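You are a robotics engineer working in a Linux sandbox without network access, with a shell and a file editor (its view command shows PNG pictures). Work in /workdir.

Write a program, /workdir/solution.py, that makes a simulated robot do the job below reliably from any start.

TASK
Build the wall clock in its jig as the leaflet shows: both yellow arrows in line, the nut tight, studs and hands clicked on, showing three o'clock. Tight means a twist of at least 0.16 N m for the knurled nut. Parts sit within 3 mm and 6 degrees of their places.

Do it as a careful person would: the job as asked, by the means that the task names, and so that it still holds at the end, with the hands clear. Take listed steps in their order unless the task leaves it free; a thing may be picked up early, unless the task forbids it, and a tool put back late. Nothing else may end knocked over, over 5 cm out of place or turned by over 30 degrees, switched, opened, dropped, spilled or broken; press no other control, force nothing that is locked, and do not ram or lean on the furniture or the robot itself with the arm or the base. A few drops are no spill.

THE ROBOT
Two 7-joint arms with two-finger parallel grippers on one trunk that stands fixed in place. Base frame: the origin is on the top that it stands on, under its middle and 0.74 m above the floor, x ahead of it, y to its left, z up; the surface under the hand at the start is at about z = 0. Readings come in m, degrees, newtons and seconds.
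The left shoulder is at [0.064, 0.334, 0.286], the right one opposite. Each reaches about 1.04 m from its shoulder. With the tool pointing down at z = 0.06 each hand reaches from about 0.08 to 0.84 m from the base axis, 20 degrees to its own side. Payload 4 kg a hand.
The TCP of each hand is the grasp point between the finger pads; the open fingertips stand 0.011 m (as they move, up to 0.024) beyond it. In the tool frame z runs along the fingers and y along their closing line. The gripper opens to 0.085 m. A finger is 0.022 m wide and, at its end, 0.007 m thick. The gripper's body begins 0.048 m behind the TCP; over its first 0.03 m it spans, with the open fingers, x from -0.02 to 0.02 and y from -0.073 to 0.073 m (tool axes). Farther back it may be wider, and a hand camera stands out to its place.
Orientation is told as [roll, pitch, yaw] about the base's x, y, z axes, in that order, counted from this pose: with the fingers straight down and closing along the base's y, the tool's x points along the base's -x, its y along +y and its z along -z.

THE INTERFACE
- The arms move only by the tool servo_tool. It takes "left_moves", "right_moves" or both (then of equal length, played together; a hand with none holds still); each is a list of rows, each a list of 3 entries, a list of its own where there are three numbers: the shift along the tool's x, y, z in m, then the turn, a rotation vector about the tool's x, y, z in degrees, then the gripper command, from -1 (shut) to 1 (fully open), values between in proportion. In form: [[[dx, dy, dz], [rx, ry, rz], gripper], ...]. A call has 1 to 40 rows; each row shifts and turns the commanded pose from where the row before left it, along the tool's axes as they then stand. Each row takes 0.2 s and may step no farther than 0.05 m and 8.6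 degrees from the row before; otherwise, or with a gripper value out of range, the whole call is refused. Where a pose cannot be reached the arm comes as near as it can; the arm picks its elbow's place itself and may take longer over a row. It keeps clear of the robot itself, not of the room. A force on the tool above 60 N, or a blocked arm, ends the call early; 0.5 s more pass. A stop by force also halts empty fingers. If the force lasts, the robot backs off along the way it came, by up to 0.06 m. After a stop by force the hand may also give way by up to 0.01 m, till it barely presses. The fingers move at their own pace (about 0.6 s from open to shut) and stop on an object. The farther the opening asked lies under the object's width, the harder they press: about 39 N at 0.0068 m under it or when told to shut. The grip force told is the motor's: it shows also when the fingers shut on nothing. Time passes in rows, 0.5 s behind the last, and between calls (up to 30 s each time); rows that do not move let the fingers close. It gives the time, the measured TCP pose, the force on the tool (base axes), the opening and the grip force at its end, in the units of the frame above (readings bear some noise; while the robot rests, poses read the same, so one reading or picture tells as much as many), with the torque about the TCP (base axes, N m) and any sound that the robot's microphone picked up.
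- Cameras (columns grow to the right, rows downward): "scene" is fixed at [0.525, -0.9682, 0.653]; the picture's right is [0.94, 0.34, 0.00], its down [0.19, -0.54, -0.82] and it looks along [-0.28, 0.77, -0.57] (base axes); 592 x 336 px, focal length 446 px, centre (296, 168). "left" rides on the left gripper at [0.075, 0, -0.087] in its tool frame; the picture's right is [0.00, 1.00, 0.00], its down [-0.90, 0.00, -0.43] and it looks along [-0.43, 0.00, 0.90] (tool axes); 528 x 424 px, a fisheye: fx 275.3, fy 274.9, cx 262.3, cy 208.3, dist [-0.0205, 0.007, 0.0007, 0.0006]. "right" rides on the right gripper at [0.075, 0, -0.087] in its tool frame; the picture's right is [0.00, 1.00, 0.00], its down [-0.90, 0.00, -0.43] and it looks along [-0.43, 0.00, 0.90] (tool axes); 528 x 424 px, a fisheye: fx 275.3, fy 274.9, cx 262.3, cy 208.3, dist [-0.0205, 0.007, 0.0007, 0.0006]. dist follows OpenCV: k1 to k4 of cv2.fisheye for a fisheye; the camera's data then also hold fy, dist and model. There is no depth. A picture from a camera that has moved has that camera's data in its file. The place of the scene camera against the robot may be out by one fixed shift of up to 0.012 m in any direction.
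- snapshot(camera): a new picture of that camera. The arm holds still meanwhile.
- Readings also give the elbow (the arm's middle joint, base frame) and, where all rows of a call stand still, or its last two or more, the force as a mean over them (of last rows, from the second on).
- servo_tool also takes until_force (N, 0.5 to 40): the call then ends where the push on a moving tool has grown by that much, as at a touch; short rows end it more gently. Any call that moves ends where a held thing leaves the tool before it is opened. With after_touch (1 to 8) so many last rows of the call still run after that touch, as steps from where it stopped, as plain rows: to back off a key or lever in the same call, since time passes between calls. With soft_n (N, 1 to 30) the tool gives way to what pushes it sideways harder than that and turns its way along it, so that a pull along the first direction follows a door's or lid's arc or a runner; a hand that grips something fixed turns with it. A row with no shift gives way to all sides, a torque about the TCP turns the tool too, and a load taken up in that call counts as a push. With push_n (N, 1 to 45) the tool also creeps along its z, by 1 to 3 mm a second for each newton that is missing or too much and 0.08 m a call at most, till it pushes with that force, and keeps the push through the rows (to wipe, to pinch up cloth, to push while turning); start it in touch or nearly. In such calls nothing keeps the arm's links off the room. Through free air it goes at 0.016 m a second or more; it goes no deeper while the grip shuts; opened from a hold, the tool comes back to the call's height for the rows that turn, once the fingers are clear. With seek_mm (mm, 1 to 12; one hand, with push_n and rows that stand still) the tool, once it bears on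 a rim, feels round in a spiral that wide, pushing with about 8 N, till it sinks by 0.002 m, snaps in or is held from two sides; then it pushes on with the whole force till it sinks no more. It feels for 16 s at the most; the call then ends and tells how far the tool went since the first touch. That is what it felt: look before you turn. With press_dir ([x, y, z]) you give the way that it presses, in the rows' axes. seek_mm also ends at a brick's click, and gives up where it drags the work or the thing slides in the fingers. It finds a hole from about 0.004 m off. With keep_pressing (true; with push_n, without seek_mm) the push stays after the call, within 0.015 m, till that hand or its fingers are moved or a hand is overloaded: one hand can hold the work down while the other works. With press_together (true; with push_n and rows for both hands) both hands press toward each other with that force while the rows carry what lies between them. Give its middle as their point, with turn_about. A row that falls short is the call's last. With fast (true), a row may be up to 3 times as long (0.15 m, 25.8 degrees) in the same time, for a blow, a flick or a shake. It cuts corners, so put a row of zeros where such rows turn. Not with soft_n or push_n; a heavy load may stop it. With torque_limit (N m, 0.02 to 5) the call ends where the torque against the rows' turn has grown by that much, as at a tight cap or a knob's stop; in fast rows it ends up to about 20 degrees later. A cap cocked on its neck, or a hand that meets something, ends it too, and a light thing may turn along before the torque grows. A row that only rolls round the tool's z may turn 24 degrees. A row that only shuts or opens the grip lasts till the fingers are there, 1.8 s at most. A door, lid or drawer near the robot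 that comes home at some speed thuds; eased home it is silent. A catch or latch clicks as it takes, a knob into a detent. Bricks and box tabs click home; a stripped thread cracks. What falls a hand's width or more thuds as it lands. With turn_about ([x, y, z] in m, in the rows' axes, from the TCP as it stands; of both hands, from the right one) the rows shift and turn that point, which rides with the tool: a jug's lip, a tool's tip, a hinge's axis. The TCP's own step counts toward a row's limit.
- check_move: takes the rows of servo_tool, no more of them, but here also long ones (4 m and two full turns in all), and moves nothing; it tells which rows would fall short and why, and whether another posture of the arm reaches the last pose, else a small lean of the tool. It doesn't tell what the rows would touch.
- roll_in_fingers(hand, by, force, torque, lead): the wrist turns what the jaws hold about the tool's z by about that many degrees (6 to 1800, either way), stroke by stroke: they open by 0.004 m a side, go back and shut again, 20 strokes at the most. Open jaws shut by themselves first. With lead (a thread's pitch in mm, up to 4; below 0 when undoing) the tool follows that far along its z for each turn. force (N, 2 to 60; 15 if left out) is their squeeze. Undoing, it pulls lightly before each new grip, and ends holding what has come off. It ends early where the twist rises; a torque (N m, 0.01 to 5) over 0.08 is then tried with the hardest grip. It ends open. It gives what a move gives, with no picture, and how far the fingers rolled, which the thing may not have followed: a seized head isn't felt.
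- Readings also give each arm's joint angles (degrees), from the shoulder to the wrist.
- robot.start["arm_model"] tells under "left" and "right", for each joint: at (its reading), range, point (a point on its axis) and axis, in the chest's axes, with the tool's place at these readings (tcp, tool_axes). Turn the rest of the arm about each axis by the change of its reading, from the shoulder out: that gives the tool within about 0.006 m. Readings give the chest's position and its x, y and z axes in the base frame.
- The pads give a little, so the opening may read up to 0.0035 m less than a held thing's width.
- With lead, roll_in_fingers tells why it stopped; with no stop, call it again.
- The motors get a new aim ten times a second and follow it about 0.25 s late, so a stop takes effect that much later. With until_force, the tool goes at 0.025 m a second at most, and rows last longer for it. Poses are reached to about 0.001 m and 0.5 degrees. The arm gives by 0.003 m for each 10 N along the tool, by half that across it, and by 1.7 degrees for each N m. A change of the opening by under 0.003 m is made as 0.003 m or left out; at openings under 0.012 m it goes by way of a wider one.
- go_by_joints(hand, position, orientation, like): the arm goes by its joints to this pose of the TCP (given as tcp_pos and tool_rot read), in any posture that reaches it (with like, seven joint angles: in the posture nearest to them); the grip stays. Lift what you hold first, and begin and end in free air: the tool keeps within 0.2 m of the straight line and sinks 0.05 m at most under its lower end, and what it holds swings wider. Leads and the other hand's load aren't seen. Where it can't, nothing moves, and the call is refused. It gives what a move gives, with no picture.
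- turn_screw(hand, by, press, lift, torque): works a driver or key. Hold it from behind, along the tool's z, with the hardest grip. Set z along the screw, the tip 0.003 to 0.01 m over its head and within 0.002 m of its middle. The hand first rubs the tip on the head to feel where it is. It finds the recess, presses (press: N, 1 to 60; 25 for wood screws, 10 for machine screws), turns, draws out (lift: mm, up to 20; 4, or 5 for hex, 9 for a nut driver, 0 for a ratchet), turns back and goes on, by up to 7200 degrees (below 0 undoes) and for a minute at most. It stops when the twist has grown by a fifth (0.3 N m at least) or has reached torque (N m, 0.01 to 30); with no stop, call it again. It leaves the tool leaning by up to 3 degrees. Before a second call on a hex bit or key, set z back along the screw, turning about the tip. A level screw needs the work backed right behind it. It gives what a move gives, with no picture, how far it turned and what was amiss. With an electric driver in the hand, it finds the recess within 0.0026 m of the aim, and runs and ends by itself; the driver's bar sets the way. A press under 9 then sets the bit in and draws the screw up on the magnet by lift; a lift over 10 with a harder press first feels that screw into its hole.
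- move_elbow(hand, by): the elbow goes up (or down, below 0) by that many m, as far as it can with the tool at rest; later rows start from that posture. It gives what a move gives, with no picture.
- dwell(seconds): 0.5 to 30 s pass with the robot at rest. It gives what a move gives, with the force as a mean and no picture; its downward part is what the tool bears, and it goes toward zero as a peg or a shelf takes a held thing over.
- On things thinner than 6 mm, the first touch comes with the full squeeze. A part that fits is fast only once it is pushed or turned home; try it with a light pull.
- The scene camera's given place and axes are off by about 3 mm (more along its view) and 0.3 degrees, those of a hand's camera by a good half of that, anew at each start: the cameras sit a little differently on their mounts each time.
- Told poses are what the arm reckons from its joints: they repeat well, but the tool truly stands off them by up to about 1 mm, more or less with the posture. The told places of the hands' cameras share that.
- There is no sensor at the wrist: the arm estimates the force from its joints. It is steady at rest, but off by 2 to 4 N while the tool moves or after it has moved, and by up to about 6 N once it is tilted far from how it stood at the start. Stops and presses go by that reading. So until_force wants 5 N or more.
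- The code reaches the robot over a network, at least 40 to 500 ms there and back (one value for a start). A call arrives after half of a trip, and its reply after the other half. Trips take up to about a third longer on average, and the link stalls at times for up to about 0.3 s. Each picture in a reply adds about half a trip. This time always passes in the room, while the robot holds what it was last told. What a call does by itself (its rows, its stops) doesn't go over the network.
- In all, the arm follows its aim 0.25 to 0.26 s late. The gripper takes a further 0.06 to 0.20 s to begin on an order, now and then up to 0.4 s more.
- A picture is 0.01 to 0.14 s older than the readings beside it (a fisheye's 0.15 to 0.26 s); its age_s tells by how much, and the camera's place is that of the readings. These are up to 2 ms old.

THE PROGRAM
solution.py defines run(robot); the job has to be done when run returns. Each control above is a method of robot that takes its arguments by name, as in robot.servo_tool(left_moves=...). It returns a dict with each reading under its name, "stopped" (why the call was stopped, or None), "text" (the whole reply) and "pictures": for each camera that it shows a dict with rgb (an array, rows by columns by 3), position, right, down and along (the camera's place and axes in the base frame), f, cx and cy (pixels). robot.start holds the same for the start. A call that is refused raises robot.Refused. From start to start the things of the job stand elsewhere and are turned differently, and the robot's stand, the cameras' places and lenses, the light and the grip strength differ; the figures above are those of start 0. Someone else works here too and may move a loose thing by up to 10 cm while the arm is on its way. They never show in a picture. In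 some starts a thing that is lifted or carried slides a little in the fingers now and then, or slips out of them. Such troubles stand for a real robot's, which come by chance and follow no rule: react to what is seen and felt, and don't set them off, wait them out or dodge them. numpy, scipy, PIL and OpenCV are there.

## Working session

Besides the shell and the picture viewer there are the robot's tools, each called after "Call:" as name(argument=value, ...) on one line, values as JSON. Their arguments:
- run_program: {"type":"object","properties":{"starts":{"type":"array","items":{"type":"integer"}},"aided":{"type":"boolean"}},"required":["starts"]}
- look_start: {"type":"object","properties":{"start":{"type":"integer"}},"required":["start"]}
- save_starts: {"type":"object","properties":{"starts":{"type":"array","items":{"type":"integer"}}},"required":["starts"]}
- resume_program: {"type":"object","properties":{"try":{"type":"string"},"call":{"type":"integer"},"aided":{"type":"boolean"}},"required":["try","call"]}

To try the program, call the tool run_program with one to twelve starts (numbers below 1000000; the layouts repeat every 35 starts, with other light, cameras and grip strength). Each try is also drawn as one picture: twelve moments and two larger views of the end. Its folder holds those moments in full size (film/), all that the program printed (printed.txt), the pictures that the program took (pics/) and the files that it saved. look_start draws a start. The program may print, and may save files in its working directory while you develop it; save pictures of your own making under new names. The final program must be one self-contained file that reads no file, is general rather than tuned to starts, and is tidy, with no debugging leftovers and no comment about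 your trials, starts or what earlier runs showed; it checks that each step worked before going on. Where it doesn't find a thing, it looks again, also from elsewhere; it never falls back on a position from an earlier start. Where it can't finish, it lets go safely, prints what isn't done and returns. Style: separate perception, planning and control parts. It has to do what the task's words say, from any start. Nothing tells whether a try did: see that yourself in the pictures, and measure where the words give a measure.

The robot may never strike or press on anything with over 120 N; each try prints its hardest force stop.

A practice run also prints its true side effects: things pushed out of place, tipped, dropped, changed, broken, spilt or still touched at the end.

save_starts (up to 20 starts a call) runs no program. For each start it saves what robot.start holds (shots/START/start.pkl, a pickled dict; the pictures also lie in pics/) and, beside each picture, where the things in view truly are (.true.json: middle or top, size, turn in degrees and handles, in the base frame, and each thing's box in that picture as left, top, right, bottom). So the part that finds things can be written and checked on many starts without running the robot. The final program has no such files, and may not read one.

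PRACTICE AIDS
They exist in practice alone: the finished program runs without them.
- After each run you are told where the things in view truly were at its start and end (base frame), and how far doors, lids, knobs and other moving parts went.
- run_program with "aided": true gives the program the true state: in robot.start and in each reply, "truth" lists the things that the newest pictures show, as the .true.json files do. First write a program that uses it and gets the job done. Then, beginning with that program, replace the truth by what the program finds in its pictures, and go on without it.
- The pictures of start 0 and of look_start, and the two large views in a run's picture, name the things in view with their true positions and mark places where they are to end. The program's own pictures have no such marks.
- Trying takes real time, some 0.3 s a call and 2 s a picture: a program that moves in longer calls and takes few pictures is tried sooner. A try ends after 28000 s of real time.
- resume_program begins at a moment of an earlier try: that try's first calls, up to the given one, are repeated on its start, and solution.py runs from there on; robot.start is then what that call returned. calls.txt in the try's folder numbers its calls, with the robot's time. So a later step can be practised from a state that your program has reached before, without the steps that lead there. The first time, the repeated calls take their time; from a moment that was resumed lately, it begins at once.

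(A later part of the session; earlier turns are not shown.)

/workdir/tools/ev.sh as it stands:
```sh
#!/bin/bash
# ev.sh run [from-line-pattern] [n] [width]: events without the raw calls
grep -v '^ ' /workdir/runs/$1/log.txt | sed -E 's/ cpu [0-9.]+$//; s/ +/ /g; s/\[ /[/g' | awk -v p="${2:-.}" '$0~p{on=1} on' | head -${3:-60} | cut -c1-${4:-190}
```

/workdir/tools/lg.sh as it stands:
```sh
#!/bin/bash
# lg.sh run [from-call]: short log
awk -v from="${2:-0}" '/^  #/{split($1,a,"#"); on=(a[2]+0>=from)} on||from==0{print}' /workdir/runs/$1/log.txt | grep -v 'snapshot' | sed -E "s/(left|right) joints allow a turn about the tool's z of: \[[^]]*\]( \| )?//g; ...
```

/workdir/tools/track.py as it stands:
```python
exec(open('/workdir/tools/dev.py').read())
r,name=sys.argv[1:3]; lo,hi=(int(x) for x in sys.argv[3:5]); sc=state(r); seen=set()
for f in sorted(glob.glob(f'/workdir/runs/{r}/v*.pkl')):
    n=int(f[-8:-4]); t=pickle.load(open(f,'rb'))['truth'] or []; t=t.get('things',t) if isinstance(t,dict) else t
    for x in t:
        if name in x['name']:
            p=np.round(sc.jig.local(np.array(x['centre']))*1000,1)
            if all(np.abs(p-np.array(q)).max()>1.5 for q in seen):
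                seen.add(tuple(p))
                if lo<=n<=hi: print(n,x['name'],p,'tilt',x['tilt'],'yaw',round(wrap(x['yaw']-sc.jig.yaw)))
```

```bash
cd /workdir && grep -a "TRY\|REFUSED" runs/031_start10/log.txt | sed -E 's/ +/ /g'
```

```text
TRY 1.5 28 21.5 F0 4.1 z0 0.1 w 22.0 g 0.0 F 1.9 z 1.4 lifted w 22.0 g 0.0 shaken w 22.0 g 0.1
TRY 1.5 28 20.7 F0 4.4 z0 0.1 w 21.6 g 0.1 F 5.6 z 0.2 lifted w 21.2 g 0.0 shaken w 21.2 g 0.2
TRY 1.5 45 21.5 F0 4.7 z0 -0.1 w 22.0 g 0.0 F 4.5 z 0.3 lifted w 22.0 g 0.0 shaken w 22.0 g 0.0
TRY 1.5 45 20.7 F0 5.0 z0 -0.1 w 20.4 g 0.0 F 3.7 z 0.1 lifted w 20.8 g 0.1 shaken w 20.8 g 0.0
TRY 1.5 20 21.5 F0 3.5 z0 0.1 w 20.4 g 2.9 F 4.6 z 0.9 lifted w 22.0 g 0.1 shaken w 22.0 g 0.1
TRY 1.5 20 20.7 F0 2.8 z0 -0.2 w 21.6 g 0.3 F 4.6 z 0.4 lifted w 21.2 g 0.1 shaken w 21.2 g 0.1
TRY 3.0 28 21.5 F0 6.6 z0 -0.1 w 19.6 g 4.2 F 7.3 z 0.2 lifted w 21.2 g 0.1 shaken w 21.2 g 0.1
TRY 3.0 28 20.7 F0 7.8 z0 0.0 w 19.6 g 4.5 F 8.2 z 0.7 lifted w 21.2 g 0.0 shaken w 21.2 g 0.0
TRY 3.0 45 21.5 F0 6.0 z0 -0.1 w 21.2 g 0.0 F 4.7 z 0.1 lifted w 21.6 g 0.0 shaken w 21.6 g 0.1
TRY 3.0 45 20.7 F0 8.8 z0 -0.1 w 20.4 g 0.0 F 8.2 z 0.1 lifted w 20.8 g 0.1 shaken w 20.8 g 0.0
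TRY 3.0 20 21.5 F0 6.0 z0 -0.0 w 21.2 g 5.2 F 8.1 z 0.5 lifted w 22.0 g 0.0 shaken w 21.6 g 0.1
TRY 3.0 20 20.7 F0 7.6 z0 -0.0 w 20.0 g 6.0 F 8.8 z 0.6 lifted w 20.8 g 0.0 shaken w 20.8 g 0.0
TRY 5.0 28 21.5 F0 10.6 z0 -0.1 w 20.8 g 4.0 F 12.0 z 0.0 lifted w 22.0 g 0.0 shaken w 22.0 g 0.2
TRY 5.0 28 20.7 F0 11.0 z0 0.0 w 20.4 g 0.1 F 1.0 z 0.5 lifted w 20.4 g 0.0 shaken w 20.4 g 0.1
TRY 5.0 45 21.5 F0 10.5 z0 -0.1 w 17.9 g 1.2 F 10.5 z 0.3 lifted w 21.6 g 0.1 shaken w 21.6 g 0.1
TRY 5.0 45 20.7 F0 10.5 z0 -0.0 w 20.8 g 0.0 F 0.5 z 0.3 lifted w 20.8 g 0.1 shaken w 20.8 g 0.1
TRY 5.0 20 21.5 F0 9.8 z0 0.1 w 21.6 g 5.2 F 12.1 z 0.4 lifted w 21.6 g 0.0 shaken w 21.6 g 0.1
TRY 5.0 20 20.7 F0 9.7 z0 -0.0 w 20.4 g 0.1 F 2.5 z 1.4 lifted w 20.4 g 0.1 shaken w 20.4 g 0.1
```

```bash
cd /workdir && tools/ev.sh 026_start1 "in the way" 1; grep -av '^ ' runs/026_start1/log.txt | grep -a -B4 -A5 "in the way\|gold stud isn't" | sed -E 's/ cpu [0-9.]+$//; s/ +/ /g; s/\[ /[/g' | cut -c1-170; tools/lg.sh 026_start1 238 170 | head -4; python3 tools/track.py 026_start1 stud 0 600 | awk '$1>3' | head -14; grep -ac "^> stock" runs/026_start1/log.txt; tools/ev.sh 026_start14 "== stud at 1 " 14 150
```

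```text
!! Setback: something is in the way at the white stud. (call 240)
> stock ['v0228', 'v0231'] at [75. -32. 12.]: [] white stud@[124.1 -39.5 6. ] tilt 90 yaw 132.5 tr 0.45
> inventory movement:1 minute hand:1 hour hand:1 knurled nut:1 rubber washer:1 steel washer:1 gold stud:4 white stud:7 disc:1 fixtures 4
> move white stud@[-2.5 -111.8 9.3] tilt 110 yaw -102.9 tr 0.43 -> rest None right cost 3.4 slant 138 spare 6.0 w 11.8
> confirm v0237 True white stud@[-2. -111.2 9.4] tilt 110 yaw -104.0 tr 0.43
!! Setback: something is in the way at the white stud. (call 240)
> stock ['v0244', 'v0247'] at [-2.3 -112.3 8.9]: ['whit 0.43'] minute hand@[-25.8 -148.1 10.5] tilt 21 yaw -89.6 tr 0.55
> search white stud missing 2 spared 1
> stock ['v0256', 'v0259'] at [-4.2 -112.3 12. ]: ['whit 0.54'] minute hand@[-25.8 -148.1 10.5] tilt 21 yaw -89.6 tr 0.55
> stock ['v0265', 'v0268'] at [-3. -91.5 12. ]: ['whit 0.43'] white stud@[-3.7 -117.1 9.9] tilt 180 yaw -161.6 tr 0.34
> stock ['v0271', 'v0274'] at [11.4 -233.5 12.1]: ['whit 0.36'] minute hand@[-25.8 -148.1 10.5] tilt 21 yaw -89.6 tr 0.55
--
> refit v0480 True disc@[-0.6 -0.4 52. ] tilt 0 yaw -0.3 tr 1.00
== stud at 6 t=1258 call 484
> move gold stud@[11.9 -361. 6.6] tilt 0 yaw -23.7 tr 0.68 -> stud at 6 right cost 1.6 slant 0 spare 6.0 w 17.6
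> confirm v0488 False gold stud@[11.9 -361. 6.6] tilt 0 yaw -23.7 tr 0.68
!! Setback: the gold stud isn't where it was. (call 488)
== stud at 6 t=1269 call 489
> stock ['v0492', 'v0495'] at [11.9 -361. 7.6]: ['gold 0.68'] 
> search gold stud missing 1 spared 0
> stock ['v0501', 'v0504'] at [-57.7 -370.5 12.1]: ['gold 0.53'] gold stud@[-62.5 -371.3 6.2] tilt 45 yaw 22.2 tr 0.69
> move gold stud@[-62.5 -371.3 6.2] tilt 45 yaw 22.2 tr 0.69 -> stud at 6 right cost 3.2 slant 0 spare 6.0 w 17.6
 #238 {} t=535.5 r n=1 p=[ 401.2 -182.2 69.6] r=[-16.1, -27.1, -46.4] F=[0.2, -1.0, -2.0] w=0.0236 g=0.1 
 #239 {'until_force': 8.0} t=539.7 r n=15 p=[ 404.7 -202.8 36.2] r=[-15.8, -27.1, -46.3] F=[1.1, -1.4, -1.8] w=0.0236 g=0.1 STOP15
 #240 {} t=541.1 r n=2 p=[ 400.4 -182.1 70.6] r=[-15.7, -27.1, -46.4] F=[0.3, -2.1, -2.5] w=0.0236 g=0.1 
!! Setback: something is in the way at the white stud. (call 240)
4 gold hour stud [  28.7 -323.4    8.1] tilt 0 yaw -99
4 white hour stud [-164.3 -363.6    6.1] tilt 90 yaw 175
4 white hour stud [123.5 -39.2   6.1] tilt 90 yaw -48
4 gold hour stud [  11.7 -361.6    8.1] tilt 0 yaw -174
4 white hour stud [-167.8 -166.3    6. ] tilt 90 yaw -12
4 white hour stud [-245.6 -162.1    6. ] tilt 90 yaw -103
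4 gold hour stud [-116.9  -46.1    8. ] tilt 0 yaw -18
4 white hour stud [  -2.3 -112.7    8. ] tilt 107 yaw -34
4 white hour stud [119.3  79.6   6. ] tilt 90 yaw 148
66 gold hour stud [-126.   114.4    8. ] tilt 0 yaw 30
69 white hour stud [ 152.5 -297.3    6.1] tilt 90 yaw -141
119 white hour stud [-159.3  -33.4    6. ] tilt 90 yaw -56
330 white hour stud [   9.  -114.1    6.1] tilt 90 yaw 15
465 gold hour stud [ 73.3  -0.2 103. ] tilt 1 yaw -86
36
== stud at 1 t=957 call 395
> move white stud@[-155.7 83.9 6. ] tilt 90 yaw 134.3 tr 0.54 -> rest 0 left cost 7.0 slant 45 spare 6.0 w 11.8
> confirm v0401 True white stud@[-154.9 84.3 6. ] tilt 90 yaw 136.5 tr 0.54
== stud at 1 t=1000 call 410
> stock ['v0413', 'v0416'] at [-156.8 85.2 7.8]: ['whit 1.00'] white stud@[-155.4 26. 6. ] tilt 90 yaw 54.4 tr 0.50; white stud@[-110.8 102.6 5.9] til
> search white stud missing 0 spared 0
> move white stud@[-158.5 85.9 6.7] tilt 10 yaw -9.9 tr 0.49 -> stud at 1 left cost 1.0 slant 0 spare 6.0 w 11.8
> confirm v0420 True white stud@[-157.4 86. 6.7] tilt 10 yaw -12.1 tr 0.49
> load v0427 white stud score 0.00 shift [-0.2 -0. -0. ] turn [-0. 0.1 -0. ]
> refit v0427 True disc@[-0.1 -0.2 52.1] tilt 0 yaw -1.2 tr 1.00
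> refit v0433 True disc@[0.5 0.3 52.1] tilt 0 yaw -1.2 tr 1.00
> onseat ['v0433'] white stud score 0.09 off [-0.6 -0.1 3.7] yaw -0.2
> onseat ['v0436', 'v0439'] white stud score 0.21 off [-0.7 -0.1 3.9] yaw -0.2
> onseat ['v0436'] white stud score 0.51 off [-0.7 0.3 5.1] yaw -0.1
```

```bash
cd /workdir && sed -n '/^class Finish/,/^SMALL_KINDS/p' src/20_models.py | cut -c1-170
```

```text
class Finish(typing.NamedTuple):
    """How a surface looks. In a picture (log of r, g, b), the tint rises toward it and the hue is 1 on it."""
    tint: typing.Callable = None
    hue: typing.Callable = None


PLAIN, METAL, WHITE = Finish(), Finish(None, is_steel), Finish(whiteness, is_white)
BRASS, RED = Finish(None, is_brass), Finish(redness, is_red)


class Kind:
    """A sort of part; least_score is how well pictures must bear it out."""

    def __init__(self, name, shape, count, finish, least_score, spins=False, two_sided=False):
        self.name, self.shape, self.count, self.finish, self.least_score = name, shape, count, finish, least_score
        self.spins, self.two_sided = spins, two_sided
        self.middle = (shape.low + np.minimum(shape.high, [1.0, 1.0, MOVEMENT_HEIGHT * MM])) / 2
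        self.radius = float(np.linalg.norm(shape.vertices() - self.middle, axis=1).max())
        self.feet = np.vstack([shape.points, shape.points * [0.6, 0.6, 1.0]])

    def is_steady(self, rotation):
        """Whether a part can lie like this without leaning on anything."""
        on_rim_and_pin = self.shape is GOLD_STUD and abs(angle_between(rotation[:, 2], Z) - 45) < 1
        return np.abs(rotation[2]).max() > 0.9999 or abs(rotation[2, 2]) < 0.01 or on_rim_and_pin

    def turn_between(self, pose, other):
        """The angle between two poses, as far as it shows on such a part."""
        angle = angle_between(pose.axis, other.axis) if self.spins else pose.gap(other)[1]
        return min(angle, 180.0 - angle) if self.two_sided else angle


MOVEMENT_KIND = Kind("movement", MOVEMENT, 1, PLAIN, 0.38)
DISC_KIND = Kind("disc", DISC, 1, PLAIN, 0.55)
RUBBER_KIND = Kind("rubber washer", RUBBER_WASHER, 1, RED, 0.42, spins=True, two_sided=True)
STEEL_KIND = Kind("steel washer", STEEL_WASHER, 1, METAL, 0.41, spins=True, two_sided=True)
NUT_KIND = Kind("knurled nut", NUT, 1, BRASS, 0.33, spins=True, two_sided=True)
GOLD_KIND = Kind("gold stud", GOLD_STUD, 4, BRASS, 0.27, spins=True)
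WHITE_KIND = Kind("white stud", WHITE_STUD, 8, WHITE, 0.28, spins=True)
HOUR_KIND = Kind("hour hand", HOUR_HAND, 1, WHITE, 0.44)
MINUTE_KIND = Kind("minute hand", MINUTE_HAND, 1, WHITE, 0.42)
STUD_KINDS, HAND_KINDS, WASHER_KINDS = [GOLD_KIND, WHITE_KIND], [MINUTE_KIND, HOUR_KIND], [RUBBER_KIND, STEEL_KIND]
SMALL_KINDS = [MOVEMENT_KIND, *HAND_KINDS, NUT_KIND, *WASHER_KINDS, *STUD_KINDS]
```

```bash
cd /workdir && ls && wc -l src/*
```

```text
exp
pics
runs
shots
solution.py
src
start0
tools
v
   272 src/10_geometry.py
   200 src/20_models.py
   173 src/30_camera.py
   261 src/40_finding.py
   259 src/50_scene.py
   311 src/60_kinematics.py
   427 src/65_grasps.py
   166 src/70_control.py
   135 src/80_crew.py
   152 src/82_search.py
   347 src/85_handling.py
   100 src/90_job.py
  2803 total
```

```bash
cd /workdir && cat src/70_control.py
```

```text
# ======================================================================================
# Control
# ======================================================================================

class Setback(Exception):
    """A step didn't work out and may be tried again; weight is how many tries that counts for."""

    weight = 1


class NotFound(Setback):
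    """A part wasn't seen in a search of the whole bench."""

    weight = 6


class NoWay(Setback):
    """No free route was found; nothing has moved."""


class Rig:
    """The link to the robot, with its newest readings."""

    def __init__(self, robot):
        self.robot, self.readings = robot, dict(robot.start)

    def call(self, control, **arguments):
        try:
            reply = getattr(self.robot, control)(**arguments)
        except self.robot.Refused as refusal:
            raise Setback(f"{control} was refused: {refusal}") from None
        self.readings.update(reply)
        return reply


class Arm:
    """One arm with its gripper and camera. Its aim is the commanded pose, to which rows are added."""

    MAX_ROWS = 40
    TOUCH = 6.0

    def __init__(self, rig, hand):
        self.rig, self.hand = rig, hand
        self.chain = Chain(rig.readings, hand)
        self.grip = FULL_OPENING
        self.load = None
        picture = View(rig.readings["pictures"][hand])
        self.mount = self.pose.inverse() @ picture.camera
        self.aim = self.pose

    def _reading(self, name):
        return np.array(self.rig.readings[f"{self.hand}_{name}"], float)

    @property
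    def pose(self):
        angles = Rotation.from_euler("xyz", self._reading("tool_rot"), degrees=True)
        return Pose(self._reading("tcp_pos"), angles.as_matrix() @ DOWN)

    @property
    def joints(self):
        return self._reading("joint angles")

    @property
    def opening(self):
        return float(self._reading("width"))

    @property
    def is_laden(self):
        return self._reading("gripper_force") > 3.0 and self.opening > 1 * MM

    def holds(self, width):
        """Whether the fingers press on something of about this width."""
        return self.is_laden and abs(self.opening - width) < 4 * MM

    def look(self):
        """A picture, taken once the arm has come to rest."""
        self.rig.call("dwell", seconds=0.5)
        picture = self.rig.call("snapshot", camera=self.hand)["pictures"][self.hand]
        return View(picture, self.pose @ self.mount, self.pose, self.opening)

    def still(self, count=1):
        return [[[0.0] * 3, [0.0] * 3, float(np.clip(2 * self.grip / FULL_OPENING - 1, -1, 1))]] * count

    def rows(self, start, goal, count):
        """Rows for a straight move in so many equal steps."""
        swing = turn_vector(start.R.T @ goal.R) / count
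        return [[(start.toward(goal, i / count).R.T @ (goal.p - start.p) / count).tolist(), swing.tolist(),
                 self.still()[0][2]] for i in range(count)]

    def note_aim(self, aim=None):
        """Notes the commanded pose after a move, drawn toward the measured one; that stands in if it's unknown."""
        known = aim is not None and aim.gap(self.pose)[0] < 2.5 * MM and aim.gap(self.pose)[1] < 1.5
        self.aim = aim.toward(self.pose, 0.25) if known else self.pose

    def play(self, rows, **options):
        """Sends rows; tells why the arm was stopped, if it was."""
        for first in range(0, len(rows), self.MAX_ROWS):
            moves = {f"{self.hand}_moves": rows[first:first + self.MAX_ROWS]}
            stopped = self.rig.call("servo_tool", **moves, **options)["stopped"]
            if stopped:
                return stopped
        return None

    def move(self, goals, step, **options):
        """Moves straight through poses; tells why the arm was stopped, if it was."""
        rows, start, here = [], self.aim, self.aim
        for goal in goals:
            distance, angle = here.gap(goal)
            if distance > 0.05 * MM or angle > 0.05:
                rows += self.still(1 if rows else 0) + self.rows(here, goal, int(max(distance / step, angle / 8.0)) + 1)
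                start, here = here, goal
        stopped = self.play(rows, **options)
        way = here.p - start.p
        self.note_aim(start.toward(here, (self.pose.p - start.p) @ way / (way @ way + 1e-12)) if stopped else here)
        if options and not stopped:
            self.aim = here
        return stopped

    def glide(self, *goals, step=0.035):
        """Moves straight through free air."""
        stopped = self.move(goals, step)
        if stopped or self.pose.gap(goals[-1])[0] > 5 * MM:
            raise Setback(f"the {self.hand} arm didn't get through: {stopped or 'out of reach'}")

    def feel(self, goal, force=TOUCH, step=0.003):
        """Moves slowly toward a goal; tells whether the tool met something on the way."""
        return self.move([goal], step, until_force=force) is not None

    def seek(self, force, radius):
        """Pushes down and feels round for a hole."""
        self.play(self.still(2), push_n=force, seek_mm=radius, press_dir=(self.pose.R.T @ -Z).tolist())
        self.note_aim()

    def roll(self, angle, torque, lead):
        """Turns what is between the fingers; tells whether the twist rose to the torque."""
        reply = self.rig.call("roll_in_fingers", hand=self.hand, by=angle, force=15, torque=torque, lead=lead)
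        self.grip = self.opening
        self.note_aim()
        return "twist" in (reply["stopped"] or "")

    def swing(self, joints):
        """Goes to a posture by the joints."""
        goal = self.chain.forward(joints)[0]
        angles = Rotation.from_matrix(goal.R @ DOWN).as_euler("xyz", degrees=True)
        stopped = self.rig.call("go_by_joints", hand=self.hand, position=goal.p.tolist(),
                                orientation=angles.tolist(), like=joints.tolist())["stopped"]
        self.note_aim(goal)
        if stopped:
            raise Setback(f"the {self.hand} arm didn't get through: {stopped}")

    def follow(self, legs):
        """Goes along a route of poses and postures."""
        for straight, group in itertools.groupby(legs, lambda leg: isinstance(leg, Pose)):
            if not straight:
                for joints in group:
                    self.swing(joints)
                continue
            goals = list(group)
            if any(self.pose.gap(goal)[0] > 2.5 * MM or self.pose.gap(goal)[1] > 1.5 for goal in goals):
                self.glide(*goals)

    def set_grip(self, opening):
        self.grip = opening
        self.play(self.still())
```

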